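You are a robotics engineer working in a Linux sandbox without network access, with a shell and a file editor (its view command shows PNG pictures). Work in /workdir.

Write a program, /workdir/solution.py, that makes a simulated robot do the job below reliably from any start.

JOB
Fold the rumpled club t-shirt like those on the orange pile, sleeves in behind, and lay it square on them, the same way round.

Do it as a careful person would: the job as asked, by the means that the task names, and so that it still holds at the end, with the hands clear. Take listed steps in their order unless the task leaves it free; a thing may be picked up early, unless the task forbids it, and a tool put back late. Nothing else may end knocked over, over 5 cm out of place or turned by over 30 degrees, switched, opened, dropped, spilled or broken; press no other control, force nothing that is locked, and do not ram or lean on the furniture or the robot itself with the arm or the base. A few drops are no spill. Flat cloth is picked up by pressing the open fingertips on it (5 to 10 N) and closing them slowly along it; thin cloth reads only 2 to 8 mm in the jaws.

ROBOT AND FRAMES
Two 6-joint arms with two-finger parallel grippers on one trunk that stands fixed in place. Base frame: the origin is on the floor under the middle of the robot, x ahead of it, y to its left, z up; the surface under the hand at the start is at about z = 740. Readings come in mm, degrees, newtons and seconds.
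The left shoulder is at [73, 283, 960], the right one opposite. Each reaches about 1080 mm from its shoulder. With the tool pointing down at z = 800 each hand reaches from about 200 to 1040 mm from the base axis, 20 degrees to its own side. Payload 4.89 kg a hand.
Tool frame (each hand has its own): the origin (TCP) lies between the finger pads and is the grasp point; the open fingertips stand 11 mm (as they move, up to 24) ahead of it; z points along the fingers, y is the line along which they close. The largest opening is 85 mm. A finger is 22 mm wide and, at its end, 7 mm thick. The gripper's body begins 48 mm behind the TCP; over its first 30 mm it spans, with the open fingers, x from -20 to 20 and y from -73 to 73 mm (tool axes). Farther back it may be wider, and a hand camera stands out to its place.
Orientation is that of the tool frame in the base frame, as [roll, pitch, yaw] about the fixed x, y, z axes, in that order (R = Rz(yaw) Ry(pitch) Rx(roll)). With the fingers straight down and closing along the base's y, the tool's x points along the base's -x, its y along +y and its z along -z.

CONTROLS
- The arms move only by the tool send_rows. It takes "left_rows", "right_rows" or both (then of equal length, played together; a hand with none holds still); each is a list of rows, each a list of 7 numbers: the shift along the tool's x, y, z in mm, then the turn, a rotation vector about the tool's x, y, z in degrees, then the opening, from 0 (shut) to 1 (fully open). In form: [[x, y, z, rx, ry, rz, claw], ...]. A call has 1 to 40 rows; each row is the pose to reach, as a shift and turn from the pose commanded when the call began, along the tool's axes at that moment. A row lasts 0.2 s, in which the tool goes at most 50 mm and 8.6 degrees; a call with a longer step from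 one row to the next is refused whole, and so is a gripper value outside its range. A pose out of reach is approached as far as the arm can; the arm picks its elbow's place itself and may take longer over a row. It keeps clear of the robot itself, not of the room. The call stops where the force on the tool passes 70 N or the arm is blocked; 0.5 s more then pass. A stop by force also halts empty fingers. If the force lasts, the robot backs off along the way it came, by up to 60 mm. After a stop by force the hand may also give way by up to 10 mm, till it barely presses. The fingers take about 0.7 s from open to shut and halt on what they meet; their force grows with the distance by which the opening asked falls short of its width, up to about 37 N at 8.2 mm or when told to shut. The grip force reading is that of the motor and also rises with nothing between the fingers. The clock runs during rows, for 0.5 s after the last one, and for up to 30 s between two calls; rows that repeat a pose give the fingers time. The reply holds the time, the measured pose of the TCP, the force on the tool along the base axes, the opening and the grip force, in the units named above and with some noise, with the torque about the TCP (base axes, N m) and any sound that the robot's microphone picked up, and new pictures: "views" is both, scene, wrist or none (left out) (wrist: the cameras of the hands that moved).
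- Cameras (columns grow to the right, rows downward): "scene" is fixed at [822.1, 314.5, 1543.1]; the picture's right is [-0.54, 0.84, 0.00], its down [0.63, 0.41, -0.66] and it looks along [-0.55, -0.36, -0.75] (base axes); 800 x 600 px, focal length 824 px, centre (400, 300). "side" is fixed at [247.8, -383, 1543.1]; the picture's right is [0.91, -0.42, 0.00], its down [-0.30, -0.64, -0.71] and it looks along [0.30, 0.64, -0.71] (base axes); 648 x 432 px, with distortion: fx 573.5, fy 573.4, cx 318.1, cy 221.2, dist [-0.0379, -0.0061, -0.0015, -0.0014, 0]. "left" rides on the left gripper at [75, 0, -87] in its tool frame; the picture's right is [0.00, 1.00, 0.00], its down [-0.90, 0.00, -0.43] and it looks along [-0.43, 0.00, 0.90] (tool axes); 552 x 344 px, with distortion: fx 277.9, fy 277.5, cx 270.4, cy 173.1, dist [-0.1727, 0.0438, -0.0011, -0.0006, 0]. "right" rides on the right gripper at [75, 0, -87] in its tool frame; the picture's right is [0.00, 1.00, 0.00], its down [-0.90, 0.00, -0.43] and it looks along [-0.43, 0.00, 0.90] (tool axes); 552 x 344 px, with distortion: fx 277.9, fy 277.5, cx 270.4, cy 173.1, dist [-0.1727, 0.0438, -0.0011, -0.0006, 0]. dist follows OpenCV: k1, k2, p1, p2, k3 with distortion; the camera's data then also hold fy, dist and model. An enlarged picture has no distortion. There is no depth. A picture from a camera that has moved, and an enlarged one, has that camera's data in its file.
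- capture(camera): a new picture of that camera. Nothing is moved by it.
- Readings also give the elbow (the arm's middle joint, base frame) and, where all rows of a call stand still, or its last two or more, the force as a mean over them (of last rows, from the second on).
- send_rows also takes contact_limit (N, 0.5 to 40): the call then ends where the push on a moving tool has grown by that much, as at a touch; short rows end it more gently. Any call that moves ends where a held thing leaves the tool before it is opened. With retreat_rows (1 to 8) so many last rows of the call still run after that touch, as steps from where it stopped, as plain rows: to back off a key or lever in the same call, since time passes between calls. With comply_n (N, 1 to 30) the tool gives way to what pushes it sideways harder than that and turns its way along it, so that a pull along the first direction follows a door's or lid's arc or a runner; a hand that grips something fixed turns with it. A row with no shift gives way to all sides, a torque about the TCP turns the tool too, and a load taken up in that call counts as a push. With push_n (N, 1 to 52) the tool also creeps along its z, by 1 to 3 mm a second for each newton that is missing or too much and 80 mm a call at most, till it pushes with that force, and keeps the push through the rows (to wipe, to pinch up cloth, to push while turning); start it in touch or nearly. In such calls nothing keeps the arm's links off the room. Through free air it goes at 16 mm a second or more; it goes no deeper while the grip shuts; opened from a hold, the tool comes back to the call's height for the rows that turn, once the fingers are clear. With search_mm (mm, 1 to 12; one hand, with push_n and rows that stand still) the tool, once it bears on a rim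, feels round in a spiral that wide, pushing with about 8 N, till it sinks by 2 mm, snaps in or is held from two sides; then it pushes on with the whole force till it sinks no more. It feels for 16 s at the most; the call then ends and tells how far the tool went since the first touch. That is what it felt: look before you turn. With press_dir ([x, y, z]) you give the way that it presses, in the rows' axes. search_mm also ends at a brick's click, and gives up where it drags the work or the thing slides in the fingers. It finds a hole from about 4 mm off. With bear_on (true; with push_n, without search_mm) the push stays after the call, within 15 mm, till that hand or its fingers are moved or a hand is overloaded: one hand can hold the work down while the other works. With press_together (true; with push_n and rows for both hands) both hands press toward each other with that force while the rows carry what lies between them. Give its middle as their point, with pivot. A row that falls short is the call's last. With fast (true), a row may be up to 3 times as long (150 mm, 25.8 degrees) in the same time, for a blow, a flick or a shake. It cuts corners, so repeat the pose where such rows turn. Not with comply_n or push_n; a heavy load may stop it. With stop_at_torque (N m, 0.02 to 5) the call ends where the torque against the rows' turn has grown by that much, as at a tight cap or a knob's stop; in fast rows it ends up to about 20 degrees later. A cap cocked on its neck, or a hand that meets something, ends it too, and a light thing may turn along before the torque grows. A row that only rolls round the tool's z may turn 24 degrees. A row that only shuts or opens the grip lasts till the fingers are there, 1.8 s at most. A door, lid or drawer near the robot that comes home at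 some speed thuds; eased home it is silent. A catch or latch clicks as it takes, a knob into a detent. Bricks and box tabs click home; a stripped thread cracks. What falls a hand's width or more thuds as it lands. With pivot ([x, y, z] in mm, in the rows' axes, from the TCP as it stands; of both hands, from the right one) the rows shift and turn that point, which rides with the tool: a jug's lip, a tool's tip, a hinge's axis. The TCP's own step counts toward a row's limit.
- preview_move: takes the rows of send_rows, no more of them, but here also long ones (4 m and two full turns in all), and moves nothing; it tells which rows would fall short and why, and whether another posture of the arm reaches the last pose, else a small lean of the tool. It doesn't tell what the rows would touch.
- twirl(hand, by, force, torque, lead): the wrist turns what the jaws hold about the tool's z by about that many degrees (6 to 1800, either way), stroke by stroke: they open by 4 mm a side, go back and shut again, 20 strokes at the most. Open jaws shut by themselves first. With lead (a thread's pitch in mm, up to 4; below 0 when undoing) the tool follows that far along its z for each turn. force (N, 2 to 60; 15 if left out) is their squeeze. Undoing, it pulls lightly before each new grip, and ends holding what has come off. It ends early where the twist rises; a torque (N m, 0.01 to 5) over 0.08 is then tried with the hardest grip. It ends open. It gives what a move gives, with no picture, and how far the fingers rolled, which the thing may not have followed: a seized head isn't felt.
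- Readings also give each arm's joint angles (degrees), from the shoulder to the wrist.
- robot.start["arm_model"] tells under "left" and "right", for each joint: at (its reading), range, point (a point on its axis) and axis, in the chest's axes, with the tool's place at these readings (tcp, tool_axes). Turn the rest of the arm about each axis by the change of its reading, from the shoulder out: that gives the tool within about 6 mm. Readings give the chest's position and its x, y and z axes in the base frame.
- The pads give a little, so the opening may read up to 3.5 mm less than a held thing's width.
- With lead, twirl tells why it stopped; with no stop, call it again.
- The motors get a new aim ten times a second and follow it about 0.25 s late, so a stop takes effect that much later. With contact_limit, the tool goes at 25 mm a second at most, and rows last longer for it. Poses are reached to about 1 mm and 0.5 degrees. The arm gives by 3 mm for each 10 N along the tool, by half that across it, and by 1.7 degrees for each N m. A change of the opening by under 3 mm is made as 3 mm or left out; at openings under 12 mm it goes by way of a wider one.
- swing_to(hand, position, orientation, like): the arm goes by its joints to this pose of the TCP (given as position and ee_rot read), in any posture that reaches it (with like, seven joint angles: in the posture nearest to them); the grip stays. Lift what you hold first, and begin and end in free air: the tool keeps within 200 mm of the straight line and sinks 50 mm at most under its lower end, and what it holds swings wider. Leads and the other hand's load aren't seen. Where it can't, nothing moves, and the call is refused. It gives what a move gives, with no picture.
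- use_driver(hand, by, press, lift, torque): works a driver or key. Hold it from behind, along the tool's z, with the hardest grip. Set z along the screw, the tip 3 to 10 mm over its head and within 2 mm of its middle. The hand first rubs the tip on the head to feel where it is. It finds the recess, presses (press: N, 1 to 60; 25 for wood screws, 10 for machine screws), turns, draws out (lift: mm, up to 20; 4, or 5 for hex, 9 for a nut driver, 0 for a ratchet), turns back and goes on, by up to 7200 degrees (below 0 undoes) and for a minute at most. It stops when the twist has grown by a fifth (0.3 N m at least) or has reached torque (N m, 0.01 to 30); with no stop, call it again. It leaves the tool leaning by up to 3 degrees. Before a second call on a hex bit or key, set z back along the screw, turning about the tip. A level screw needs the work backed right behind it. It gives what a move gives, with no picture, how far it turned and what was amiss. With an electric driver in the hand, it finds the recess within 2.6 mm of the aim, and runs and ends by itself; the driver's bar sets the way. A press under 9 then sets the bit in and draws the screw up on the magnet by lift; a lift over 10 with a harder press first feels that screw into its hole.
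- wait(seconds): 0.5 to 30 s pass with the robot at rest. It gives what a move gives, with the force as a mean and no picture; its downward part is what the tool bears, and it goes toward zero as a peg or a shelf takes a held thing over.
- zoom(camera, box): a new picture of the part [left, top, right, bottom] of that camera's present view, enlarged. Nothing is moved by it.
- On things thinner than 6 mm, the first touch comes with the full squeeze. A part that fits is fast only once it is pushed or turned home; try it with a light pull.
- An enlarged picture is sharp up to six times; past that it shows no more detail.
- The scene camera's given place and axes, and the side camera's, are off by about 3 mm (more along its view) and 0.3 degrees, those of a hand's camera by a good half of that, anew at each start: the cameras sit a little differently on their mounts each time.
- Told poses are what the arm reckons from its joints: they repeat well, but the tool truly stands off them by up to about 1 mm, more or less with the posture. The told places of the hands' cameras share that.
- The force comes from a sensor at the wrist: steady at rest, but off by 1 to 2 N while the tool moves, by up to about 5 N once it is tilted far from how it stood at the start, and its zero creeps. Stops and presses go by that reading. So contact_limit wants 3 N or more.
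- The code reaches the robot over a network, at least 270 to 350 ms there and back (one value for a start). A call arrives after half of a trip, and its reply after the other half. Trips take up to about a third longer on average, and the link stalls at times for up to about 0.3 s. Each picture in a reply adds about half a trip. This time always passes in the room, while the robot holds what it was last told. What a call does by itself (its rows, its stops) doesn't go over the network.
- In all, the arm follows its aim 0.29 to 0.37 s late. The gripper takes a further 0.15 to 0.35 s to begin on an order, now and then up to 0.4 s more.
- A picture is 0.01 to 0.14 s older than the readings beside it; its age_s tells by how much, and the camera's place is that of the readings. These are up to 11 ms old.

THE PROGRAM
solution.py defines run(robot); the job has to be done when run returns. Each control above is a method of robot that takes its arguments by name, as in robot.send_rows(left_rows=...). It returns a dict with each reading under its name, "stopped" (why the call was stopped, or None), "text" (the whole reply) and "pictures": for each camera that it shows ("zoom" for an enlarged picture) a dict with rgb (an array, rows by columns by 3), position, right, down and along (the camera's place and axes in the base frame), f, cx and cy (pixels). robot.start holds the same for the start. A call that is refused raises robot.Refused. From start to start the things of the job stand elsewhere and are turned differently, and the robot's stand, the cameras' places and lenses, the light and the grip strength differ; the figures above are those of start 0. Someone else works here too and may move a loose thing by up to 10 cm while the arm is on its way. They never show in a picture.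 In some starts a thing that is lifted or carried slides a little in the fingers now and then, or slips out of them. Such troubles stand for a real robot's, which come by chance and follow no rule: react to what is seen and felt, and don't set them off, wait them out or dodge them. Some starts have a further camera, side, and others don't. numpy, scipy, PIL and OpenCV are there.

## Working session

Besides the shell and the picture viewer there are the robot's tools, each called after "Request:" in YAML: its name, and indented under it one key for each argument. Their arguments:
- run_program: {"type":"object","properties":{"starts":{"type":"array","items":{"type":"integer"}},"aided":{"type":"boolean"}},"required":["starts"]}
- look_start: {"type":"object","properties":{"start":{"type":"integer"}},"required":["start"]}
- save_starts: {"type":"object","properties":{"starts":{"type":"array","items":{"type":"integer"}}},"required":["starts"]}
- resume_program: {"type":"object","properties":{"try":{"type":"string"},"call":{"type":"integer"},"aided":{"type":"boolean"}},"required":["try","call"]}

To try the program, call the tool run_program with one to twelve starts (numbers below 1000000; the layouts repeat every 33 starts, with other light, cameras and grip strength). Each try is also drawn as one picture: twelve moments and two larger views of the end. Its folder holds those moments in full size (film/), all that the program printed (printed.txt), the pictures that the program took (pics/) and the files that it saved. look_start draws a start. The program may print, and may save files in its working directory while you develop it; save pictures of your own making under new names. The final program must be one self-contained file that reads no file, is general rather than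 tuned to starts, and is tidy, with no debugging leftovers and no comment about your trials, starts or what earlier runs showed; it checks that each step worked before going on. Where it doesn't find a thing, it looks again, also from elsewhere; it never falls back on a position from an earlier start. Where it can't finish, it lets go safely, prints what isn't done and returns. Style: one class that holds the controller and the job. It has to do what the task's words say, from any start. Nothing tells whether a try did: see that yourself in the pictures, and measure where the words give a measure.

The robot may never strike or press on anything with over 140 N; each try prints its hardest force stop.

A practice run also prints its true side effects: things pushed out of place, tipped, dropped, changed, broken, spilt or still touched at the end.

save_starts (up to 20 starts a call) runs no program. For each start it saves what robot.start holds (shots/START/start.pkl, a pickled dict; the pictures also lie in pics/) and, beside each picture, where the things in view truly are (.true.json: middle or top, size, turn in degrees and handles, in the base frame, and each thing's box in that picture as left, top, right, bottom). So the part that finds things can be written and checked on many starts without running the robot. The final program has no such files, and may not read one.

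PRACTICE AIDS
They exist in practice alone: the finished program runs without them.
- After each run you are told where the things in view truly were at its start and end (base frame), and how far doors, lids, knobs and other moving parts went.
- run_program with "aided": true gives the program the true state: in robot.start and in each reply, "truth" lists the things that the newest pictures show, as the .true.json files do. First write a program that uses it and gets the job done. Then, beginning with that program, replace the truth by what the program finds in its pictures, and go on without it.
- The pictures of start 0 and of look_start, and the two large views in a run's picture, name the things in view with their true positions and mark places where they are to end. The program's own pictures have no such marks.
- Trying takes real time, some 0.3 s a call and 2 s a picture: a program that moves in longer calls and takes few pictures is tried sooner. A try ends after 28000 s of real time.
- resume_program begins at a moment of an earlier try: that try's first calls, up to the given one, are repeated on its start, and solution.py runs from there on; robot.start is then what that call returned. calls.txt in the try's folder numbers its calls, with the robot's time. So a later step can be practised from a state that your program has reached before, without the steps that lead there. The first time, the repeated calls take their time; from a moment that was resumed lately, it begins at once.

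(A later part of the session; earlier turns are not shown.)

```bash
cd /workdir/dev; sed -n 520,1100p main.py
```

```text
    def table_edge(self, view, start, way, band):
        """How far the table's top goes from the start, along the way."""
        stations = np.arange(0, 760, 3.0)
        points = start + way * (stations[:, None] + 1j * band)
        covered = cv2.dilate((view.orange | ~view.seen).astype(np.uint8), np.ones((41, 41), np.uint8))
        bare = self.sample(view, covered == 0, points) > 0.99
        colour = np.log(np.dstack([self.sample(view, cv2.blur(view.image[..., c], (3, 3)), points)
                                   for c in range(3)]) + 5)
        reached = 0.0
        for i in range(2, len(stations) - 2):
            usable = bare[i - 2] & bare[i + 2]
            if usable.sum() >= 8:
                reached = stations[i]
                if abs(np.median((colour[i + 2] - colour[i - 2])[usable], axis=0)).max() > 0.2:
                    return reached + 6
        return reached

    def survey(self):
        """Finds the pile, its height, the shirt and the table's edges."""
        self.play({hand: [self.shifted(hand, opening=0)] for hand in HANDS})
        self.empty_width = {hand: self.reading[hand + "_width"] for hand in HANDS}
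        for spot in (470 + 260j, 640 + 200j, 470 + 420j, 700 + 380j):
            spots = {"left": spot, "right": spot.conjugate()}
            self.move({hand: [self.viewpoint(hand, spots[hand], 1275)] for hand in HANDS})
            seen = [g for hand in HANDS for g in self.garments(self.chart(hand, spots[hand] + 100, self.pile_top))]
            printed = [g for g in seen if g.logo is not None]
            if not printed:
                continue
            pile = max(printed, key=lambda g: (self.as_packet(g) is not None, g.area))
            others = [g for g in seen if abs(g.middle - pile.middle) > 170 and g.middle.real > 200]
            if others:
                self.whereabouts = max(others, key=lambda g: g.area).middle
                self.lead, self.aid = sorted(HANDS, key=lambda h: HANDS[h] * (pile.middle - self.whereabouts).imag)
                if self.measure_pile(pile.middle):
                    break
        else:
            raise RuntimeError("the pile and the shirt were not both found")
        side = HANDS[self.lead]
        self.move({self.lead: [self.viewpoint(self.lead, 470 + 1j * (self.whereabouts.imag + side * 150), 1275)],
                   self.aid: [self.parked(self.aid)]})
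        view = self.chart(self.lead, self.whereabouts, TABLE, half=800)
        band = np.arange(-200, 200, 8.0)
        self.near_edge = self.whereabouts.real - self.table_edge(view, self.whereabouts, -1, band)
        start = complex(self.near_edge + 230, self.whereabouts.imag)
        self.side_wall = side * start.imag + self.table_edge(view, start, 1j * side, band)
        start = complex(self.near_edge + 420, start.imag)
        self.move({self.lead: [self.viewpoint(self.lead, start, 1240)]})
        self.far_wall = start.real + self.table_edge(self.chart(self.lead, start, TABLE, half=800), start, 1, band)

    def print_height(self, middle, z):
        """The height of a print near the plane z, by its shift between two views; ends right above it."""
        sights = []
        for shift in (-140, 0):
            self.move({self.aid: [self.viewpoint(self.aid, middle + shift, 1130)], self.lead: [self.parked(self.lead)]})
            patch = self.see_pile(middle, z)
            if patch is None:
                return None
            sights.append((patch.logo, (patch.logo - point_of(patch.view.eye)) / (patch.view.eye[2] - z)))
        (first, first_slope), (second, second_slope) = sights
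        return z + ((first - second) / (first_slope - second_slope)).real

    def measure_pile(self, middle):
        top = self.print_height(middle, self.pile_top)
        if top is None or not TABLE + 15 < top < TABLE + 120:
            return False
        patch = self.see_pile(middle, top)
        self.pile, self.pile_top = patch and self.as_packet(patch), top
        return self.pile is not None

    # ----------------------------------------------------- reading the cloth

    @staticmethod
    def corners(shirt, span=10):
        """Indices of the outline's convex corners, and how sharply it turns at each point."""
        line = shirt.outline
        bend = heading((np.roll(line, -span) - line) / (line - np.roll(line, span) + 1e-9))
        return np.flatnonzero((bend > 35) & (bend == maximum_filter1d(bend, 2 * span + 1, mode="wrap"))), bend

    def straight_edges(self, shirt):
        """Runs of the outline, from corner to corner, that could be the hem."""
        corners, count = self.corners(shirt)[0], len(shirt.outline)
        for first in corners:
            for last in corners:
                run = (first + np.arange((last - first) % count + 1)) % count
                points = shirt.outline[run]
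                chord = points[-1] - points[0]
                if HEM - 60 < abs(chord) < HEM + 35 and 2 * len(run) < 1.2 * abs(chord):
                    if abs(((points - points[0]) / unit(chord)).imag).max() < 50:
                        yield run

    def body(self, shirt, run):
        """The shirt's frame if the run is its hem and the body lies spread behind it."""
        first, last = shirt.outline[run[[0, -1]]]
        origin, axis = (first + last) / 2, 1j * unit(last - first)
        stations = np.arange(25, 235, 10.0)
        for _ in range(2):
            local = (shirt.outline - origin) / axis
            left, right = self.edge(local, stations), -self.edge(local.conj(), stations)
            if (left - right).min() < HEM - 45 or (left - right).max() > HEM + 45:
                return None
            slope, offset = np.polyfit(stations, (left + right) / 2, 1)
            hem = -self.edge(-1j * local, np.arange(-140, 141, 20.0))
            origin, axis = origin + axis * complex(np.median(hem), offset), axis * unit(1 + 1j * slope)
        local = (shirt.outline - origin) / axis
        top = self.edge(1j * local, np.arange(-120, 121, 5.0))
        upper = local.imag[local.real > 0.55 * LENGTH]
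        if len(upper) == 0 or local.real.min() < -40:
            return None
        neck = top[10:24].max(), top[25:39].max()
        shoulders = top[3], top[-4]
        flaw = max((HEM - (left - right).min()) / 14, np.ptp(hem) / 22, (LENGTH - min(neck)) / 17,
                   (LENGTH - 30 - min(shoulders)) / 22, (SPAN / 2 - min(upper.max(), -upper.min())) / 80)
        return SimpleNamespace(origin=origin, axis=axis, run=run, length=np.mean(neck), flaw=flaw,
                               collar_out=min(np.subtract(neck, shoulders)) > 8)

    def stitched_edge(self, shirt):
        """The run of the outline with the hem's stitches along it and smooth cloth behind."""
        view = shirt.view
        shade = np.log(view.image[..., :2].sum(axis=2) + 5.0)
        points = shirt.outline[:, None] + shirt.inward[:, None] * np.arange(90)
        band = gaussian_filter1d(gaussian_filter1d(self.sample(view, shade, points), 5, axis=0, mode="wrap"), 0.8)
        groove = (np.minimum(band[:, 4:18], band[:, 14:28]) - band[:, 9:23]).max(axis=1)
        stitched = np.clip((groove - 0.015) / 0.03, 0, 1)
        smooth = np.clip(1.6 - abs(band[:, 36:] - band[:, 30:-6]).max(axis=1) / 0.16, 0, 1)

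        def merit(run):
            return stitched[run[8:-8]].mean() * (0.3 + 0.7 * smooth[run[12:-12]].mean())

        run = max(self.straight_edges(shirt), key=merit, default=None)
        return run if run is not None and merit(run) > 0.5 else None

    # ------------------------------------------------------------- spreading

    def place(self, half=0.0, margin=40.0, back=0.0):
        """Where the collar goes so that the spread shirt, hem far, and the hands keep off the pile."""
        side, x = HANDS[self.lead], max(self.near_edge + 35, 300) - back
        rim = self.rim(self.pile, margin)
        room = np.maximum(np.interp(rim.real - x, [100, 200, 225], [SPAN / 2, 230, 180]), half + 20)
        y = max(60, (side * rim.imag + room).max())
        return complex(x, side * min(y, self.side_wall - SPAN / 2))

    @staticmethod
    def abreast(stops, half, yaws):
        """Paths for two hands side by side, through stops of (middle, z, way ahead, lean ahead)."""
        return {hand: [make_pose(middle + 1j * HANDS[hand] * way * half, z, yaw + heading(way), lean * way)
                       for middle, z, way, lean in stops] for hand, yaw in yaws.items()}

    def held_pair(self):
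        """Middle, way ahead and half distance of the two hands, and their yaws against that way."""
        left, right = self.pose("left"), self.pose("right")
        across = point_of(left) - point_of(right)
        way = unit(across) / 1j
        return (point_of(left + right) / 2, way, abs(across) / 2,
                {"left": left[3] - heading(way), "right": right[3] - heading(way)})

    @staticmethod
    def lay_stops(start, way, length, run):
        """The hands' way from hanging the cloth over the start to setting its held edge down."""
        return [(start - 85 * way, TABLE + length + 50, way, 10), (start + 10 * way, TABLE + run - 35, way, 10),
                (start + (run - 35) * way, TABLE + 30, way, 10), (start + run * way, TABLE + 12, way, 10)]

    def lay_plan(self, length, half, yaws, sideways=False):
        """Start, way and run of the roomiest lay that both hands reach; None if there is none."""
        if sideways:
            way = -1j * HANDS[self.lead]
            plans = [(self.place() + 170 + (150 - run) * way, way, run) for run in range(460, 200, -40)]
        else:
            rooms = [(40, 0), (30, 0)] + [(22, back) for back in range(0, 200, 10)]
            plans = [(self.place(half, margin, back), 1 + 0j, length) for margin, back in rooms]
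        for start, way, run in plans:
            stops = [(start, HANG, way, 0)] + self.lay_stops(start, way, length, run)
            if self.can_follow(self.abreast(stops, half, yaws)):
                return start, way, run
        return None

    def hang_and_lay(self, length, widest, yaws=None, shake=False, sideways=False):
        """Lifts what both hands hold, pulls it taut, and lays it out along the table."""
        middle, way, half, held_yaws = self.held_pair()
        lift = self.abreast([(middle, TABLE + 110, way, 0)], half, held_yaws)
        yaws = yaws or held_yaws
        plan = self.lay_plan(length, half, yaws, sideways)
        if plan is None:
            raise RuntimeError("there is no place in reach to lay the shirt out")
        hanging = [(plan[0], HANG - 40, plan[1], 0)]
        up = self.abreast(hanging, half, yaws)
        self.move({hand: [self.drawn_in(hand, *lift[hand])] + up[hand] for hand in HANDS})
        self.check_hold(HANDS)
        self.move(self.abreast(hanging, max(half, widest / 2), yaws), contact_limit=3.5)
        half = self.held_pair()[2] - 3
        start, way, run = self.lay_plan(length, half, yaws, sideways) or plan
        if shake:
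            self.move(self.abreast([(start, HANG - drop, way, 0) for drop in (145, 0) * 3], half, yaws), 148, fast=True)
        self.move(self.abreast(self.lay_stops(start, way, length, run), half, yaws))
        self.check_hold(HANDS)
        self.whereabouts = start + way * run / 2
        self.let_go(dict.fromkeys(HANDS, way))

    def tips(self, shirt):
        """Grips across the outline's outlying tips, each with its merit."""
        line, rim = shirt.outline, self.rim(self.pile)
        corners, bend = self.corners(shirt, 16)
        for index in corners:
            out = unit(line[index] - (line[index - 16] + line[(index + 16) % len(line)]) / 2)
            spot = line[index] - 20 * out
            if abs(spot - rim).min() > 45 and spot.real > self.near_edge + 35:
                sweep = 1j * out
                yield (self.grip(spot + 26 * sweep, sweep, 52, 8 * out),
                       min(bend[index], 110) + 0.5 * abs(line[index] - line.mean()))

    def toss(self, shirt):
        """Opens a crumpled shirt by two of its tips, or draws it out by one."""
        chance = 0.3 if self.tries["toss"] else 0.0
        self.tries["toss"] += 1
        self.tries["hem"], self.frame = 0, None
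        tips = [(grip, merit * self.rng.uniform(1 - chance, 1 + chance)) for grip, merit in self.tips(shirt)]
        choices = [(merit - 1000, {hand: grip}) for grip, merit in tips for hand in (self.lead, self.aid)]
        for left, left_merit in tips:
            for right, right_merit in tips:
                across = left.spot - 26 * left.sweep - right.spot + 26 * right.sweep
                if abs(across) > 172 and unit(across).imag > 0.25:
                    choices.append((left_merit + right_merit + 0.5 * abs(across), {"left": left, "right": right}))
        choices.sort(key=lambda choice: -choice[0])
        grips = next((grips for _, grips in choices if self.can_pinch(grips)), None)
        if grips is None:
            raise RuntimeError("no tip of the shirt is in reach")
        self.pinch(grips)
        if len(grips) == 2:
            self.hang_and_lay(410, 580, {"left": -90, "right": 90}, shake=True)
        else:
            self.draw_out(*grips)

    def draw_out(self, hand):
        """Lifts what one hand holds and lays it out in a line across the free part of the table."""
        self.tries["hem"], self.frame = 0, None
        middle, way, now = self.place() + 190, 1j * HANDS[self.lead], self.pose(hand)
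        self.move({hand: [self.drawn_in(hand, make_pose(point_of(now), max(now[2], TABLE + 480), now[3]))]})
        for first, last in ((-200, 220), (-100, 260), (0, 300), (-200, 120), (-200, 20), (-200, -80)):
            path = {hand: [make_pose(middle + first * way, TABLE + 480, now[3]),
                           make_pose(middle + last * way, TABLE + 40, now[3])]}
            if self.can_follow(path):
                break
        self.move(path)
        self.whereabouts = middle + (first + last) / 2 * way
        self.let_go({hand: way})

    def lift_off(self):
        """Takes the shirt off the pile by its middle and lays it on the table again."""
        patch = self.see_pile(self.pile.middle, self.pile_top)
        middle = patch.outline.mean() if patch else self.pile.middle
        spot = middle + 15 * complex(*self.rng.uniform(-1, 1, 2))
        self.pinch({self.aid: self.grip(spot + 25j * self.pile.axis, 1j * self.pile.axis, 50, 0j, self.pile_top + 40)})
        self.draw_out(self.aid)

    def spread_by_hem(self, shirt, run, turn_over=None):
        """Takes the hem's corners and lays the shirt out; turn_over tells whether its face must change."""
        self.tries["hem"] += 1
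        line = shirt.outline
        ends = []
        for corner, onward in ((line[run[0]], line[run[22]]), (line[run[-1]], line[run[-23]])):
            along = unit(onward - corner)
            ends.append((corner, along, along * (-1j if ends else 1j)))
        keeps_face = dict(zip(("right", "left"), ends))
        turns_face = dict(zip(("left", "right"), ends))
        plans = [(keeps_face, False), (turns_face, False)]
        if unit(ends[1][0] - ends[0][0]).imag < 0:
            plans.reverse()
        if turn_over is not None:
            wanted, other = (turns_face, keeps_face) if turn_over else (keeps_face, turns_face)
            plans = [(wanted, False), (other, True)]
        for corners, sideways in plans:
            grips = {hand: self.corner_grip(hand, *corner) for hand, corner in corners.items()}
            if (unit(grips["left"].spot - grips["right"].spot).imag > -0.4 and self.can_pinch(grips)
                    and self.lay_plan(LENGTH - 20, HEM / 2 - 15, {"left": -90, "right": 90}, sideways)):
                self.pinch(grips)
                self.hang_and_lay(LENGTH - 20, HEM, shake=self.tries["hem"] > 2, sideways=sideways)
                return True
        return False

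    def corner_grip(self, hand, corner, along, inward):
        """A grip on a corner of the hem, swept from whichever side the hand can take it."""
        options = [self.grip(corner + 17 * along + 22 * inward, inward),
                   self.grip(corner + 22 * (along + inward), unit(along + inward)),
                   self.grip(corner + 22 * along + 17 * inward, along)]
        return next((grip for grip in options if self.stance(hand, grip) is not None), options[0])

    def drag(self, shirt, way, distance):
        """Pulls the shirt along the table by the middle of its leading edge."""
        middle = point_of(np.argwhere(shirt.mask).mean(axis=0)) + shirt.view.corner
        ahead = self.edge(1j * (shirt.outline - middle) / way, 0)[0]
        self.pinch({self.lead: self.grip(middle + way * (ahead - 24), -way, 42)})
        self.move({self.lead: [self.shifted(self.lead, 10 * way, 10), self.shifted(self.lead, distance * way, 10)]}, 25)
        self.whereabouts += distance * way
        self.let_go({self.lead: way})

    # --------------------------------------------------------------- folding

    @staticmethod
    def flip(start, goal, lean, end_z, flatness=0.8, count=9):
        """Poses that turn the held cloth over like a page, onto the goal."""
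        end = make_pose(goal, end_z, start[3], lean)
        angles = np.linspace(0, np.pi, count + 1)[1:]
        poses = start + np.outer((1 - np.cos(angles)) / 2, end - start)
        poses[:, 2] += flatness * abs(goal - point_of(start)) / 2 * np.sin(angles)
        poses[:, 4:6] = np.linspace(start[4:6], end[4:6], count + 1)[1:]
        poses[:, 6] = 0
        return list(poses)

    def flap(self, shirt):
        """Grips on the hem and the sleeve of a side that still lies beyond its fold."""
        frame = self.frame
        local = (shirt.outline - frame.origin) / frame.axis
        parts = ((np.arange(28, 70, 5.0), 0, self.pile.width / 2 - HEM_TAPER),
                 (np.arange(345, 400, 5.0), 370, self.pile.width / 2 - SHOULDER_TAPER))
        for side in sorted((1, -1), key=lambda s: (1j * s * frame.axis).imag * HANDS[self.lead]):
            grips = []
            for stations, liked, fold in parts:
                out = self.edge(local if side > 0 else local.conj(), stations)
                best = (out - 0.3 * abs(stations - liked)).argmax()
                for aside in np.arange(out[best] - 20, fold + 12, -8):
                    grip = self.grip(frame.origin + frame.axis * complex(stations[best], side * aside),
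                                     -1j * side * frame.axis, 36)
                    grip.goal = grip.spot + 2 * (aside - fold) * grip.sweep
                    if self.stance(self.lead, grip) is not None:
                        grips.append(grip)
                        break
            if grips:
                return grips
        return []

    def flap_plans(self, hem, sleeve):
        """Ways to take a flap with both hands, best first: their grips, and their leans at the end."""
        inward, along = hem.sweep, self.frame.axis
        apart = inward * np.sign(inward.imag) * HANDS[self.aid]
        sleeves = [(sleeve, lean * inward) for lean in (30, 10, -10, -30)]
        for lean in (15 * apart, 25 * apart, 35 * apart):
            for sweep in (along, -along):
                across = self.grip(sleeve.spot + 20 * sweep, sweep, 40, lean)
                across.goal = sleeve.goal + 20 * sweep
                sleeves.append((across, lean))
        for grip, lean in sleeves:
            for hem_lean in (30, 10):
                yield {self.lead: hem, self.aid: grip}, {self.lead: hem_lean * inward, self.aid: lean}

    def fold_flap(self, flap):
        """Folds one side, with its sleeve, onto the shirt's back; with one hand if two cannot."""
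        self.tries["flap"] += 1

        def flips(grips, leans, starts):
            return {hand: self.flip(starts[hand], grip.goal, leans[hand], TABLE + 11) for hand, grip in grips.items()}

        def works(plan):
            stances = self.stances(plan[0])
            return stances and self.can_follow({hand: self.descents(stances)[hand] + path
                                                for hand, path in flips(*plan, stances).items()})

        plan = next(filter(works, self.flap_plans(*flap)), None) if len(flap) == 2 else None
        for grips, leans in [plan] if plan else [({self.lead: grip}, {self.lead: 30 * grip.sweep}) for grip in flap]:
            self.pinch(grips)
            self.move(flips(grips, leans, {hand: self.pose(hand) for hand in grips}))
            self.let_go(dict.fromkeys(grips, flap[0].sweep), 26)

    def lies_in_frame(self, shirt):
        """Whether the middle of the shirt still lies where it was spread, back up."""
        frame = self.frame
        middle = np.arange(20, LENGTH - 50, 10.0)[:, None] + 1j * np.arange(-70, 71, 10.0)
        along = ((shirt.outline - frame.origin) / frame.axis).real
        return (shirt.logo is None and along.min() > -30 and along.max() < frame.length + 30
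                and self.sample(shirt.view, shirt.mask, frame.origin + frame.axis * middle).mean() > 0.97)

    def fold_in_half(self, shirt, strip):
        """Turns the collar's half of the strip over onto the hem's half."""
        local = (shirt.outline - strip.middle) / strip.axis
        hem, collar = -strip.length / 2, local.real.max()
        grips, goals = {}, {}
        for hand, side in HANDS.items():
            aside = side * np.sign(strip.axis.real) * 77
            spot = self.edge(1j * local, -aside)[0] - 33
            grips[hand] = self.grip(strip.middle + strip.axis * complex(spot, aside), -strip.axis, 50)
            goals[hand] = strip.middle + strip.axis * complex(hem + collar - spot - 14, aside)
        self.pinch(grips)
        pull = 0j
        while not self.reaches({hand: [make_pose(goal + pull, TABLE + 60, 0)] for hand, goal in goals.items()}):
            pull += 10 * strip.axis
            if abs(pull) > 240:
                raise RuntimeError("the hem is out of reach")
        if pull:
            self.move({hand: [self.shifted(hand, 10 * strip.axis, 14), self.shifted(hand, pull, 14)] for hand in HANDS}, 25)
        self.move({hand: self.flip(self.pose(hand), goals[hand] + pull, -10 * strip.axis, TABLE + 22, 0.6, 18)
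                   for hand in HANDS})
        self.check_hold(HANDS)
        self.whereabouts = strip.middle + pull - strip.axis * strip.length / 4
        self.let_go(dict.fromkeys(HANDS, -strip.axis))

    def stack(self, packet):
        """Takes the folded shirt by its crease and lays it on the pile."""
        self.tries["stack"] += 1
        held = 30 - packet.length / 2
        self.pinch({hand: self.grip(packet.middle + packet.axis * complex(held, side * max(packet.width / 2 - 19, 74)),
                                    packet.axis, 52) for hand, side in HANDS.items()})
        middle, way, half, yaws = self.held_pair()
        pile, top, hang = self.pile, self.pile_top, packet.length
        off = (middle - packet.middle) / packet.axis
        ahead = pile.axis * way / packet.axis

        def over_pile(along, height):
            return pile.middle + pile.axis * complex(along - 10, off.imag), top + height, ahead, -6

        for forward in range(140, -160, -20):
            peel = [(middle + 0.4 * forward * way, TABLE + 90, way, -6), (middle + forward * way, TABLE + 210, way, -6),
                    (middle + forward * way, top + hang + 30, way, -6)]
            if self.reaches(self.abreast(peel, half, yaws)):
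                break
        self.move(self.abreast(peel + 3 * [over_pile(hang / 2 + 18, hang + 30)], half, yaws), 35)
        self.check_hold(HANDS)
        self.move(self.abreast([over_pile(hang / 2 + 3, hang - 19), over_pile(held + 12, 30), over_pile(held - 6, 13)],
                               half, yaws), 25)
        self.let_go(dict.fromkeys(HANDS, -0.3 * pile.axis), 42)

    # --------------------------------------------------------------- the job

    def lies_square(self):
        """Whether the folded shirt lies on the pile, print up, edge to edge and the same way round."""
        pile, slack = self.pile, min(self.tries["stack"] - 1, 3)
        height = self.print_height(pile.middle, self.pile_top + 25)
        patch = self.see_pile(pile.middle, self.pile_top + 12)
        box = patch and self.as_packet(patch)
        if not box or height is None:
            return False
        local = (patch.outline - pile.middle) / pile.axis
        beyond = max(abs(local.real).max() - pile.length / 2, abs(local.imag).max() - pile.width / 2)
        larger = max(np.ptp(local.real) - pile.length, np.ptp(local.imag) - pile.width)
        return (8 < height - self.pile_top < 50 and beyond < 20 + slack and larger < 22 + slack
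                and box.sticks_out < 12 + slack and abs(box.logo - pile.logo) < 22 + slack
                and (box.axis / pile.axis).real > 0.99)

    def spread(self, shirt):
        """Takes the next step toward the shirt lying flat on its front, hem far; once it does, folds a side."""
        self.frame = None
        bodies = filter(None, (self.body(shirt, run) for run in self.straight_edges(shirt)))
        body = min(bodies, key=lambda found: found.flaw, default=None)
        hem_far = body and body.axis.real < -0.9
        to_edge = shirt.outline.real.min() - self.near_edge
        if to_edge < 12:
            overhang = max(0, LENGTH - body.length) if body else 60
            self.drag(shirt, -body.axis if hem_far else 1 + 0j, 36 - to_edge + overhang)
            return
        foldable = hem_far and shirt.logo is None and body.collar_out
        if not (foldable and body.flaw < 1):
            flat = body and body.length > 0.85 * LENGTH
            hem = body.run if flat else self.stitched_edge(shirt)
            turn_over = True if shirt.logo is not None else False if flat else None
            if hem is not None and self.tries["hem"] < 3 and self.spread_by_hem(shirt, hem, turn_over):
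                return
        if foldable and body.flaw < 2:
            self.frame, self.tries["hem"], self.tries["flap"] = body, 0, 0
            self.fold_flap(self.flap(shirt))
        else:
            self.toss(shirt)

    def advance(self):
        """Looks at the shirt and takes the next step; returns True when the job is done."""
        shirt = self.look()
        packet = shirt and self.frame and self.as_packet(shirt)
        if shirt is None and self.pile_bare:
            raise RuntimeError("the shirt is not in view")
        if shirt is None:
            self.lift_off()
        elif self.troubles > 2:
            self.toss(shirt)
        elif packet and packet.width < self.pile.width + 10:
            self.stack(packet)
            if self.lies_square():
                return True
            if self.reading["t"] > TIME_LIMIT - 300:
                raise TimeoutError("it lies there, but not as neatly as the others")
            self.lift_off()
        elif self.frame and self.lies_in_frame(shirt):
            flap = self.flap(shirt)
            if flap and self.tries["flap"] < 5:
                self.fold_flap(flap)
            else:
                self.fold_in_half(shirt, self.fit_box(shirt.outline, self.frame.axis))
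        else:
            self.spread(shirt)
        return False

    def put_down(self):
        """Lays what the hands still hold aloft back on the table."""
        holding = [hand for hand in HANDS if self.holds(hand) and self.pose(hand)[2] > TABLE + 80]
        if len(holding) == 1:
            other = next(hand for hand in HANDS if hand not in holding)
            self.play({other: [self.shifted(other, opening=40)] * 2})
            self.move({other: [self.drawn_in(other, self.shifted(other, 40j * HANDS[other], 60)), self.parked(other)]})
            self.draw_out(*holding)
        elif holding:
            _, _, half, yaws = self.held_pair()
            self.whereabouts = self.place() + 190
            self.move(self.abreast([(self.whereabouts - 100, TABLE + 480, 1 + 0j, 0),
                                    (self.whereabouts + 100, TABLE + 40, 1 + 0j, 0)], half, yaws))

    def recover(self):
        """Frees the hands after a step went wrong, and takes them clear."""
        for step in (self.put_down, lambda: self.let_go(dict.fromkeys(HANDS, 0j), 45),
                     lambda: self.move({hand: [self.parked(hand)] for hand in HANDS})):
            with suppress(RuntimeError, self.robot.Refused):
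                step()

    def work(self):
        try:
            self.survey()
            while self.reading["t"] < TIME_LIMIT:
                try:
                    if self.advance():
                        print("The shirt lies folded on the pile.")
                        return
                    self.troubles = 0
                except (RuntimeError, self.robot.Refused) as trouble:
                    print(f"Trying again: {trouble}.")
                    self.troubles += 1
                    self.recover()
                    if self.troubles > 8:
                        raise
            raise TimeoutError("time ran out")
        except (RuntimeError, TimeoutError, self.robot.Refused) as trouble:
            print(f"Not done: the shirt is not folded neatly on the pile ({trouble}).")


def run(robot):
    ShirtFolder(robot).work()
```

```bash
cd /workdir/dev; cat devtail.py; cat var.py; cat vs.py; cat util.py; ls ../runs | tail -20
```

```text
class Dev(ShirtFolder):
    def __init__(self, robot):
        super().__init__(robot)
        self.logf = open("log.txt", "w")
        self.n = 0
        self.truth = {}
        self.events = []
        outer = self

        class Wrap:
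            Refused = robot.Refused
            start = robot.start

            def send_rows(s, **k):
                outer.calls += 1
                return robot.send_rows(**k)

            def preview_move(s, **k):
                outer.calls += 1
                r = robot.preview_move(**k)
                if "fall short" in r["text"]:
                    outer.log("   preview", r["text"].replace("\n", " ")[:260])
                return r

            def zoom(s, **k):
                outer.calls += 1
                r = robot.zoom(**k)
                tr = r.get("truth")
                if tr:
                    things = tr["things"] if isinstance(tr, dict) else tr
                    outer.truth = things
                return r
        self.calls = 0
        self.robot = Wrap()
        self.tag = None

    def log(self, *a):
        print(f"[{self.calls} {self.reading['t']:.0f}]", *a, file=self.logf, flush=True)

    def ev(self, *a):
        self.events.append(" ".join(map(str, a)))
        self.log("EVENT", *a)

    def play(self, rows, **options):
        try:
            super().play(rows, **options)
        finally:
            r = self.reading
            self.log("  play", len(next(iter(rows.values()))), options or "", (r.get("stopped") or "")[:60],
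                     *[f"| {h[0]} {np.round(self.pose(h)[:6]).astype(int).tolist()} w{r[h + '_width']:.1f} g{r[h + '_gripper_force']:.0f} F{np.round(r[h + '_force']).astype(int).tolist()}" for h in rows])

    def keep(self, view, tag, z=None):
        import pickle
        self.n += 1
        cv2.imwrite(f"v{self.n:02d}_{tag}.png", view.image[..., ::-1])
        pickle.dump(dict(corner=view.corner, eye=view.eye, seen=np.packbits(view.seen), shape=view.seen.shape, truth=self.truth, z=z,
                         pile=self.pile, frame=self.frame, near=self.near_edge, top=self.pile_top), open(f"v{self.n:02d}_{tag}.pkl", "wb"))

    def chart(self, hand, middle, z, region=None, half=520):
        self.last_view = super().chart(hand, middle, z, region, half)
        if self.tag:
            self.keep(self.last_view, self.tag, z)
        return self.last_view

    def brief(self):
        return [{k: v for k, v in t.items() if k not in ("box", "corners", "size", "tilt")} for t in self.truth]

    def follow_pile(self):
        super().follow_pile()
        box = self.pile
        self.log("pile", self.pile_bare, np.round(box.middle, 1), round(heading(box.axis), 1), round(box.length), round(box.width), box.print_area, round(self.pile_top, 1),
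                 [(t["centre"], t.get("yaw")) for t in self.truth if t["name"].startswith("folded")])

    def measure_pile(self, middle):
        self.tag = "pile"
        ok = super().measure_pile(middle)
        self.tag = None
        return ok

    def print_height(self, middle, z):
        h = super().print_height(middle, z)
        self.log("print height", h)
        return h

    def look(self):
        shirt = super().look()
        self.keep(self.last_view, "shirt")
        self.log("LOOK", self.n, shirt and (int(shirt.area), shirt.whole, shirt.logo), [t for t in self.brief() if not t["name"].startswith("folded")])
        if shirt:
            bodies = [b for b in (self.body(shirt, run) for run in self.straight_edges(shirt)) if b]
            b = min(bodies, key=lambda b: b.flaw, default=None)
            p = self.as_packet(shirt)
            self.log("  body", b and (round(float(b.flaw), 2), round(b.length), round(heading(b.axis)), bool(b.collar_out)), "packet", p and (round(p.length), round(p.width), round(p.sticks_out)),
                     "edge", round(shirt.outline.real.min() - self.near_edge))
        return shirt

    def lies_square(self):
        self.tag = "end"
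        r = super().lies_square()
        self.tag = None
        self.ev("square", bool(r))
        self.log("END", r, self.brief())
        return r

    def recover(self):
        import sys
        self.ev("TROUBLE", sys.exc_info()[1])
        super().recover()

    def advance(self):
        if len(self.events) >= MOST_EVENTS or sum(e.startswith("TROUBLE") for e in self.events) > 4:
            self.look()
            raise KeyboardInterrupt
        return super().advance()


def traced(name):
    def method(self, *a, **k):
        self.ev(name)
        return getattr(ShirtFolder, name)(self, *a, **k)
    setattr(Dev, name, method)


for _name in ("toss", "spread_by_hem", "drag", "fold_flap", "fold_in_half", "stack", "draw_out", "lift_off"):
    traced(_name)
MOST_EVENTS = 15
KEYS = {0:(529,328),1:(590,268),2:(548,456),3:(607,138),4:(630,282),5:(526,192),6:(530,309),7:(542,321),8:(535,166),9:(502,451),10:(455,387),11:(536,164),12:(578,276),13:(590,251),14:(532,386),15:(456,469),16:(659,319),17:(601,428),18:(495,548),19:(622,249)}
Runner = Dev


def run(robot):
    p = robot.start["left_position"]
    d = Runner(robot)
    d.k = min(KEYS, key=lambda k: abs(KEYS[k][0]-p[0]) + abs(KEYS[k][1]-p[1]))
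    try:
        d.work()
    except KeyboardInterrupt:
        pass
    finally:
        print(d.k, " ".join(e.replace("spread_by_", "").replace("fold_", "") for e in d.events))


class Stress(Dev):
    done = False

    def lies_square(self):
        r = super().lies_square()
        if self.k == 12 and not self.done:
            self.done = True
            return False
        return r

    def check_hold(self, hands):
        high = self.pose("left")[2] > 1000 and len(hands) == 2
        if not self.done and high and ((self.k == 14 and self.tries["hem"] == 1) or (self.k == 19 and self.tries["stack"] == 1)):
            self.done = True
            hand = "left" if self.k == 14 else "right"
            self.play({hand: [self.shifted(hand, opening=30)] * 6})
        super().check_hold(hands)

    def spread_by_hem(self, shirt, run, turn_over=None):
        if self.k == 16 and not self.done:
            self.done, turn_over = True, False
        return super().spread_by_hem(shirt, run, turn_over)


Runner = Stress
import sys
from util import *
import __main__
from types import SimpleNamespace
# vs.py run starts tagfilter cols size crop [idx...]
def load(f):
    d=pickle.load(open(f.replace('.png','.pkl'),'rb')); d['image']=cv2.imread(f)[:,:,::-1]; return d
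def crop(d,c,half):
    im=d['image']; o=c-d['corner']; M=np.float32([[0,-1,0],[-1,0,0]])
    # output pixel (u,v): x=c.x+half-v ; y=c.y+half-u ; source (col=y-corner.y,row=x-corner.x)
    M=np.float32([[-1,0,o.imag+half],[0,-1,o.real+half]])
    return cv2.warpAffine(np.ascontiguousarray(im),M,(2*half,2*half),flags=cv2.WARP_INVERSE_MAP|cv2.INTER_LINEAR)
if __name__=='__main__':
    a=sys.argv; ims=[];lab=[]
    for k in a[2].split(','):
        fs=sorted(f for f in glob.glob(f'../runs/{a[1]}_start{k}/v*.png') if any(t in f[-12:] for t in a[3].split(',')))
        if len(a)>7: fs=[fs[int(i)] for i in a[7].split(',') if -len(fs)<=int(i)<len(fs)]
        for f in fs:
            d=load(f); c=d['corner']+d['shape'][0]/2*(1+1j)
            im=crop(d,c,int(a[6])); S=int(a[5])
            ims.append(cv2.resize(im,(S,S),interpolation=cv2.INTER_AREA if S<im.shape[0] else cv2.INTER_CUBIC)); lab.append(k+' '+os.path.basename(f)[:-4])
    save('../pics/a.png',montage(ims,int(a[4]),lab))
import numpy as np, cv2, json, pickle, glob, os
def load_pic(path):
    d=json.load(open(path.replace('.png','.json')))
    d={k:(np.array(v,float) if isinstance(v,list) else v) for k,v in d.items()}
    d['rgb']=cv2.imread(path)[:,:,::-1].copy()
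    return d
def project(p,P):
    P=np.asarray(P,float)-p['position']
    z=P@p['along']; zz=np.where(z>1,z,np.nan)
    x=P@p['right']/zz; y=P@p['down']/zz
    if p.get('dist') is not None:
        k1,k2,p1,p2,k3=p['dist']; r2=x*x+y*y
        r2=np.where(r2<2.2,r2,np.nan)
        g=1+k1*r2+k2*r2*r2+k3*r2**3
        x,y=x*g+2*p1*x*y+p2*(r2+2*x*x), y*g+p1*(r2+2*y*y)+2*p2*x*y
    return np.stack([p['f']*x+p['cx'],p.get('fy',p['f'])*y+p['cy']],-1)
def ortho(p,z=740,xr=(0,1200),yr=(-900,1000),res=2.0):
    xs=np.arange(xr[1],xr[0],-res); ys=np.arange(yr[1],yr[0],-res)
    X,Y=np.meshgrid(xs,ys,indexing='ij')
    uv=np.nan_to_num(project(p,np.stack([X,Y,np.full_like(X,z)],-1)),nan=-10).astype(np.float32)
    return cv2.remap(p['rgb'],uv[...,0],uv[...,1],cv2.INTER_LINEAR)
def grid(im,xr=(0,1200),yr=(-900,1000),res=2.0,step=100):
    im=im.copy()
    for x in range(int(np.ceil(xr[0]/step))*step,xr[1]+1,step):
        r=int((xr[1]-x)/res); cv2.line(im,(0,r),(8,r),(0,255,0),1); cv2.putText(im,str(x),(10,r+4),0,0.35,(0,255,0),1)
        for y in range(int(np.ceil(yr[0]/step))*step,yr[1]+1,step):
            cv2.circle(im,(int((yr[1]-y)/res),r),1,(0,160,255),-1)
    for y in range(int(np.ceil(yr[0]/step))*step,yr[1]+1,step):
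        c=int((yr[1]-y)/res); cv2.putText(im,str(y),(c-12,im.shape[0]-4),0,0.33,(0,255,0),1)
    return im
def save(path,rgb): cv2.imwrite(path,np.ascontiguousarray(rgb[:,:,::-1]))
def montage(ims,cols,labels=None):
    h=max(i.shape[0] for i in ims); w=max(i.shape[1] for i in ims)
    rows=(len(ims)+cols-1)//cols
    out=np.zeros((rows*h,cols*w,3),np.uint8)
    for k,im in enumerate(ims):
        r,c=divmod(k,cols); im=np.ascontiguousarray(im).copy()
        if labels is not None: cv2.putText(im,str(labels[k]),(4,16),0,0.5,(0,255,0),1,cv2.LINE_AA)
        out[r*h:r*h+im.shape[0],c*w:c*w+im.shape[1]]=im
    return out
011_start18
011_start2
011_start3
011_start7
011_start8
012_start2
013_start0
013_start2
014_start10
014_start12
014_start14
014_start15
014_start16
014_start18
014_start19
014_start2
014_start4
014_start5
014_start6
014_start9
```

```bash
cd /workdir/dev; for k in 4 10; do echo == $k; grep -E "EVENT|LOOK|body|END" ../runs/014_start$k/log.txt | cut -c1-170; done; grep -n -B6 -A8 "broke the call" ../runs/014_start4/log.txt | cut -c1-260
```

```text
== 4
[40 28] LOOK 4 (31213, True, None) [{'name': 'orange t-shirt', 'centre': [645.0, 58.0, 770.0], 'top_z': 828.0, 'own_corners': [[579.0, 104.0, 742.0], [624.0, 35.0, 745.0]
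[40 28]   body None packet None edge 246
[40 28] EVENT toss
[74 76] LOOK 5 (122564, False, np.complex128(704.8858041549088+4.637379770719744j)) [{'name': 'orange t-shirt', 'centre': [639.0, 33.0, 749.0], 'top_z': 786.0, 'own_corne
[74 76]   body (5.51, 417, -16, True) packet None edge 63
[74 76] EVENT spread_by_hem
[109 118] LOOK 6 (168146, False, None) [{'name': 'orange t-shirt', 'centre': [588.0, 55.0, 744.0], 'top_z': 768.0, 'own_corners': [[830.0, 205.0, 763.0], [825.0, -103.0, 
[109 118]   body (0.72, 481, 179, True) packet None edge 45
[109 118] EVENT fold_flap
[135 150] LOOK 7 (120459, True, None) [{'name': 'orange t-shirt', 'centre': [590.0, 93.0, 746.0], 'top_z': 775.0, 'own_corners': [[829.0, 200.0, 760.0], [826.0, 28.0, 759
[135 150]   body None packet None edge 48
[135 150] EVENT fold_flap
[159 184] LOOK 8 (86117, True, None) [{'name': 'orange t-shirt', 'centre': [591.0, 63.0, 748.0], 'top_z': 775.0, 'own_corners': [[843.0, 111.0, 747.0], [826.0, 28.0, 759.
[159 184]   body None packet None edge 49
[159 184] EVENT fold_in_half
[180 216] LOOK 9 (45097, True, np.complex128(674.6835350869352+61.19291011468609j)) [{'name': 'orange t-shirt', 'centre': [720.0, 66.0, 753.0], 'top_z': 786.0, 'own_corne
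[180 216]   body None packet (234, 197, 3) edge 300
[180 216] EVENT stack
[188 234] EVENT TROUBLE the controller broke the call off; the robot may have moved
[204 256] LOOK 10 (24311, True, None) [{'name': 'orange t-shirt', 'centre': [676.0, -415.0, 780.0], 'top_z': 844.0, 'own_corners': [[645.0, -286.0, 742.0], [629.0, -519.0
[204 256]   body None packet None edge 303
[204 256] EVENT toss
[212 275] EVENT TROUBLE the right hand holds no cloth
[227 286] LOOK 11 (24914, True, None) [{'name': 'orange t-shirt', 'centre': [681.0, -414.0, 779.0], 'top_z': 843.0, 'own_corners': [[645.0, -286.0, 742.0], [626.0, -509.0
[227 286]   body None packet None edge 303
[227 286] EVENT toss
[234 306] EVENT draw_out
[253 326] LOOK 12 (51007, True, None) [{'name': 'orange t-shirt', 'centre': [506.0, 115.0, 759.0], 'top_z': 795.0, 'own_corners': [[495.0, -54.0, 745.0], [465.0, -58.0, 7
[253 326]   body None packet None edge 122
[253 326] EVENT toss
[287 375] LOOK 13 (151479, False, None) [{'name': 'orange t-shirt', 'centre': [618.0, 30.0, 746.0], 'top_z': 783.0, 'own_corners': [[403.0, -163.0, 742.0], [352.0, 156.0,
[287 375]   body (2.75, 453, 9, True) packet None edge 40
[287 375] EVENT spread_by_hem
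[294 375] EVENT toss
[328 425] LOOK 14 (82193, True, None) [{'name': 'orange t-shirt', 'centre': [680.0, -62.0, 750.0], 'top_z': 789.0, 'own_corners': [[578.0, 3.0, 757.0], [851.0, 176.0, 760
[328 425]   body None packet None edge 185
[328 425] EVENT toss
[362 472] LOOK 15 (45184, True, None) [{'name': 'orange t-shirt', 'centre': [701.0, -40.0, 757.0], 'top_z': 790.0, 'own_corners': [[755.0, 63.0, 776.0], [492.0, 75.0, 753
[362 472]   body None packet None edge 184
== 10
[40 26] LOOK 4 (30466, True, None) [{'name': 'orange t-shirt', 'centre': [630.0, 278.0, 770.0], 'top_z': 828.0, 'own_corners': [[551.0, 289.0, 742.0], [623.0, 248.0, 745.
[40 26]   body None packet None edge 220
[40 26] EVENT toss
[71 69] LOOK 5 (104386, True, np.complex128(705.2930048424627+122.76939846209997j)) [{'name': 'orange t-shirt', 'centre': [641.0, 149.0, 752.0], 'top_z': 794.0, 'own_corn
[71 69]   body None packet None edge 86
[71 69] EVENT toss
[108 117] LOOK 6 (110063, True, None) [{'name': 'orange t-shirt', 'centre': [656.0, 238.0, 746.0], 'top_z': 775.0, 'own_corners': [[572.0, 202.0, 754.0], [780.0, -29.0, 7
[108 117]   body None packet None edge 143
[108 117] EVENT toss
[144 163] LOOK 7 (104885, True, None) [{'name': 'orange t-shirt', 'centre': [661.0, 262.0, 748.0], 'top_z': 781.0, 'own_corners': [[581.0, 222.0, 753.0], [719.0, 7.0, 742
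[144 163]   body None packet None edge 160
[144 163] EVENT toss
[181 217] LOOK 8 (109253, True, None) [{'name': 'orange t-shirt', 'centre': [656.0, 282.0, 747.0], 'top_z': 779.0, 'own_corners': [[575.0, 245.0, 754.0], [763.0, 15.0, 75
[181 217]   body None packet None edge 144
[181 217] EVENT toss
[218 273] LOOK 9 (107784, True, None) [{'name': 'orange t-shirt', 'centre': [661.0, 275.0, 747.0], 'top_z': 781.0, 'own_corners': [[575.0, 243.0, 756.0], [757.0, 11.0, 75
[218 273]   body None packet None edge 150
[218 273] EVENT toss
[254 318] LOOK 10 (117517, True, None) [{'name': 'orange t-shirt', 'centre': [664.0, 264.0, 746.0], 'top_z': 771.0, 'own_corners': [[453.0, 433.0, 751.0], [463.0, 98.0, 7
[254 318]   body (9.63, 325, 2, False) packet None edge 143
[254 318] EVENT spread_by_hem
[287 362] LOOK 11 (171689, True, None) [{'name': 'orange t-shirt', 'centre': [582.0, 208.0, 744.0], 'top_z': 763.0, 'own_corners': [[828.0, 386.0, 759.0], [835.0, 45.0, 7
[287 362]   body (0.36, 485, -179, True) packet None edge 44
[287 362] EVENT fold_flap
[302 391] EVENT TROUBLE stopped in row 6 (left hand): the arm was blocked (arm near the other arm); the commanded pose is now the measured one
[319 404] LOOK 12 (125905, True, None) [{'name': 'orange t-shirt', 'centre': [583.0, 246.0, 746.0], 'top_z': 765.0, 'own_corners': [[830.0, 385.0, 758.0], [836.0, 190.0, 
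[319 404]   body None packet None edge 45
[319 404] EVENT fold_flap
[346 441] LOOK 13 (66337, True, None) [{'name': 'orange t-shirt', 'centre': [580.0, 194.0, 750.0], 'top_z': 782.0, 'own_corners': [[814.0, 242.0, 768.0], [828.0, 200.0, 7
[346 441]   body None packet None edge 48
[346 441] EVENT toss
[380 483] LOOK 14 (45188, True, None) [{'name': 'orange t-shirt', 'centre': [728.0, 252.0, 756.0], 'top_z': 782.0, 'own_corners': [[734.0, 501.0, 756.0], [650.0, 436.0, 7
[380 483]   body None packet None edge 322
[380 483] EVENT toss
[416 530] LOOK 15 (63297, True, None) [{'name': 'orange t-shirt', 'centre': [724.0, 206.0, 753.0], 'top_z': 782.0, 'own_corners': [[763.0, 489.0, 757.0], [541.0, 345.0, 7
[416 530]   body None packet None edge 236
[416 530] EVENT toss
[453 580] LOOK 16 (66149, True, None) [{'name': 'orange t-shirt', 'centre': [727.0, 222.0, 752.0], 'top_z': 780.0, 'own_corners': [[752.0, 511.0, 756.0], [543.0, 354.0, 7
[453 580]   body None packet None edge 233
[453 580] EVENT toss
[460 594] EVENT TROUBLE stopped in row 1 (right hand): the held thing left the tool; the commanded pose is now the measured one
[478 607] LOOK 17 (66224, True, None) [{'name': 'orange t-shirt', 'centre': [727.0, 222.0, 752.0], 'top_z': 780.0, 'own_corners': [[752.0, 511.0, 756.0], [543.0, 354.0, 7
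[478 607]   body None packet None edge 233
83-[180 216] EVENT stack
84-[182 225]   play 12   | l [614, 146, 868, -91, -3, 0] w51.6 g0 F[0, -1, 1] | r [613, -11, 869, 89, -3, 0] w51.6 g0 F[0, 0, 0]
85-[184 227]   play 2   | l [615, 146, 793, -91, -3, 0] w51.6 g0 F[0, 0, 0] | r [613, -14, 793, 90, -3, 0] w51.6 g0 F[0, 0, 0]
86-[185 230]   play 3 {'contact_limit': 14}  | l [616, 146, 742, -91, -4, 0] w52.4 g2 F[0, 0, 8] | r [613, -12, 741, 89, -4, 0] w52.4 g2 F[0, 0, 8]
87-[186 234]   play 10 {'push_n': 6}  | l [640, 145, 747, -91, -3, 0] w7.2 g15 F[-3, -2, 6] | r [637, -12, 747, 89, -3, 0] w3.2 g34 F[-3, 2, 6]
88-[188 234]   play 27   | l [640, 145, 747, -91, -3, 0] w7.2 g15 F[-3, -2, 6] | r [637, -12, 747, 89, -3, 0] w3.2 g34 F[-3, 2, 6]
89:[188 234] EVENT TROUBLE the controller broke the call off; the robot may have moved
90-[189 243]   play 4   | l [641, -299, 1036, -83, -15, 10] w45.6 g0 F[0, 0, 0] | r [662, -456, 1039, 97, -6, -1] w45.2 g0 F[0, 1, 0]
91-[191 248]   play 17   | l [439, 419, 1050, 0, 0, 0] w85.2 g0 F[0, -1, 0] | r [440, -420, 1050, 0, 0, 0] w84.8 g0 F[0, 0, 0]
92-[193 251]   play 9   | l [659, 187, 1264, 0, 5, 0] w85.2 g0 F[0, 0, 0] | r [558, -395, 1129, 0, 14, 0] w84.8 g0 F[0, 0, 0]
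93-[198 251] pile False (527.1-394.5j) 7.3 229 204 4740 772.7 [([527.0, -395.0, 771.0], -82.0), ([539.0, -384.0, 750.0], -85.0)]
94-[201 256]   play 4   | l [591, 38, 1265, 0, 2, 0] w85.2 g0 F[0, 0, 0] | r [557, -395, 1130, 0, 14, 0] w84.8 g0 F[0, 0, 0]
95-[204 256] LOOK 10 (24311, True, None) [{'name': 'orange t-shirt', 'centre': [676.0, -415.0, 780.0], 'top_z': 844.0, 'own_corners': [[645.0, -286.0, 742.0], [629.0, -519.0, 741.0], [662.0, -480.0, 741.0], [666.0, -414.0, 761.0]], 'lies_open': 0.2, 'neck': [6
96-[204 256]   body None packet None edge 303
97-[204 256] EVENT toss
```

```bash
cd /workdir/dev; python3 vs.py 014 4,10 shirt 7 280 400
```

```text
(no output)
```

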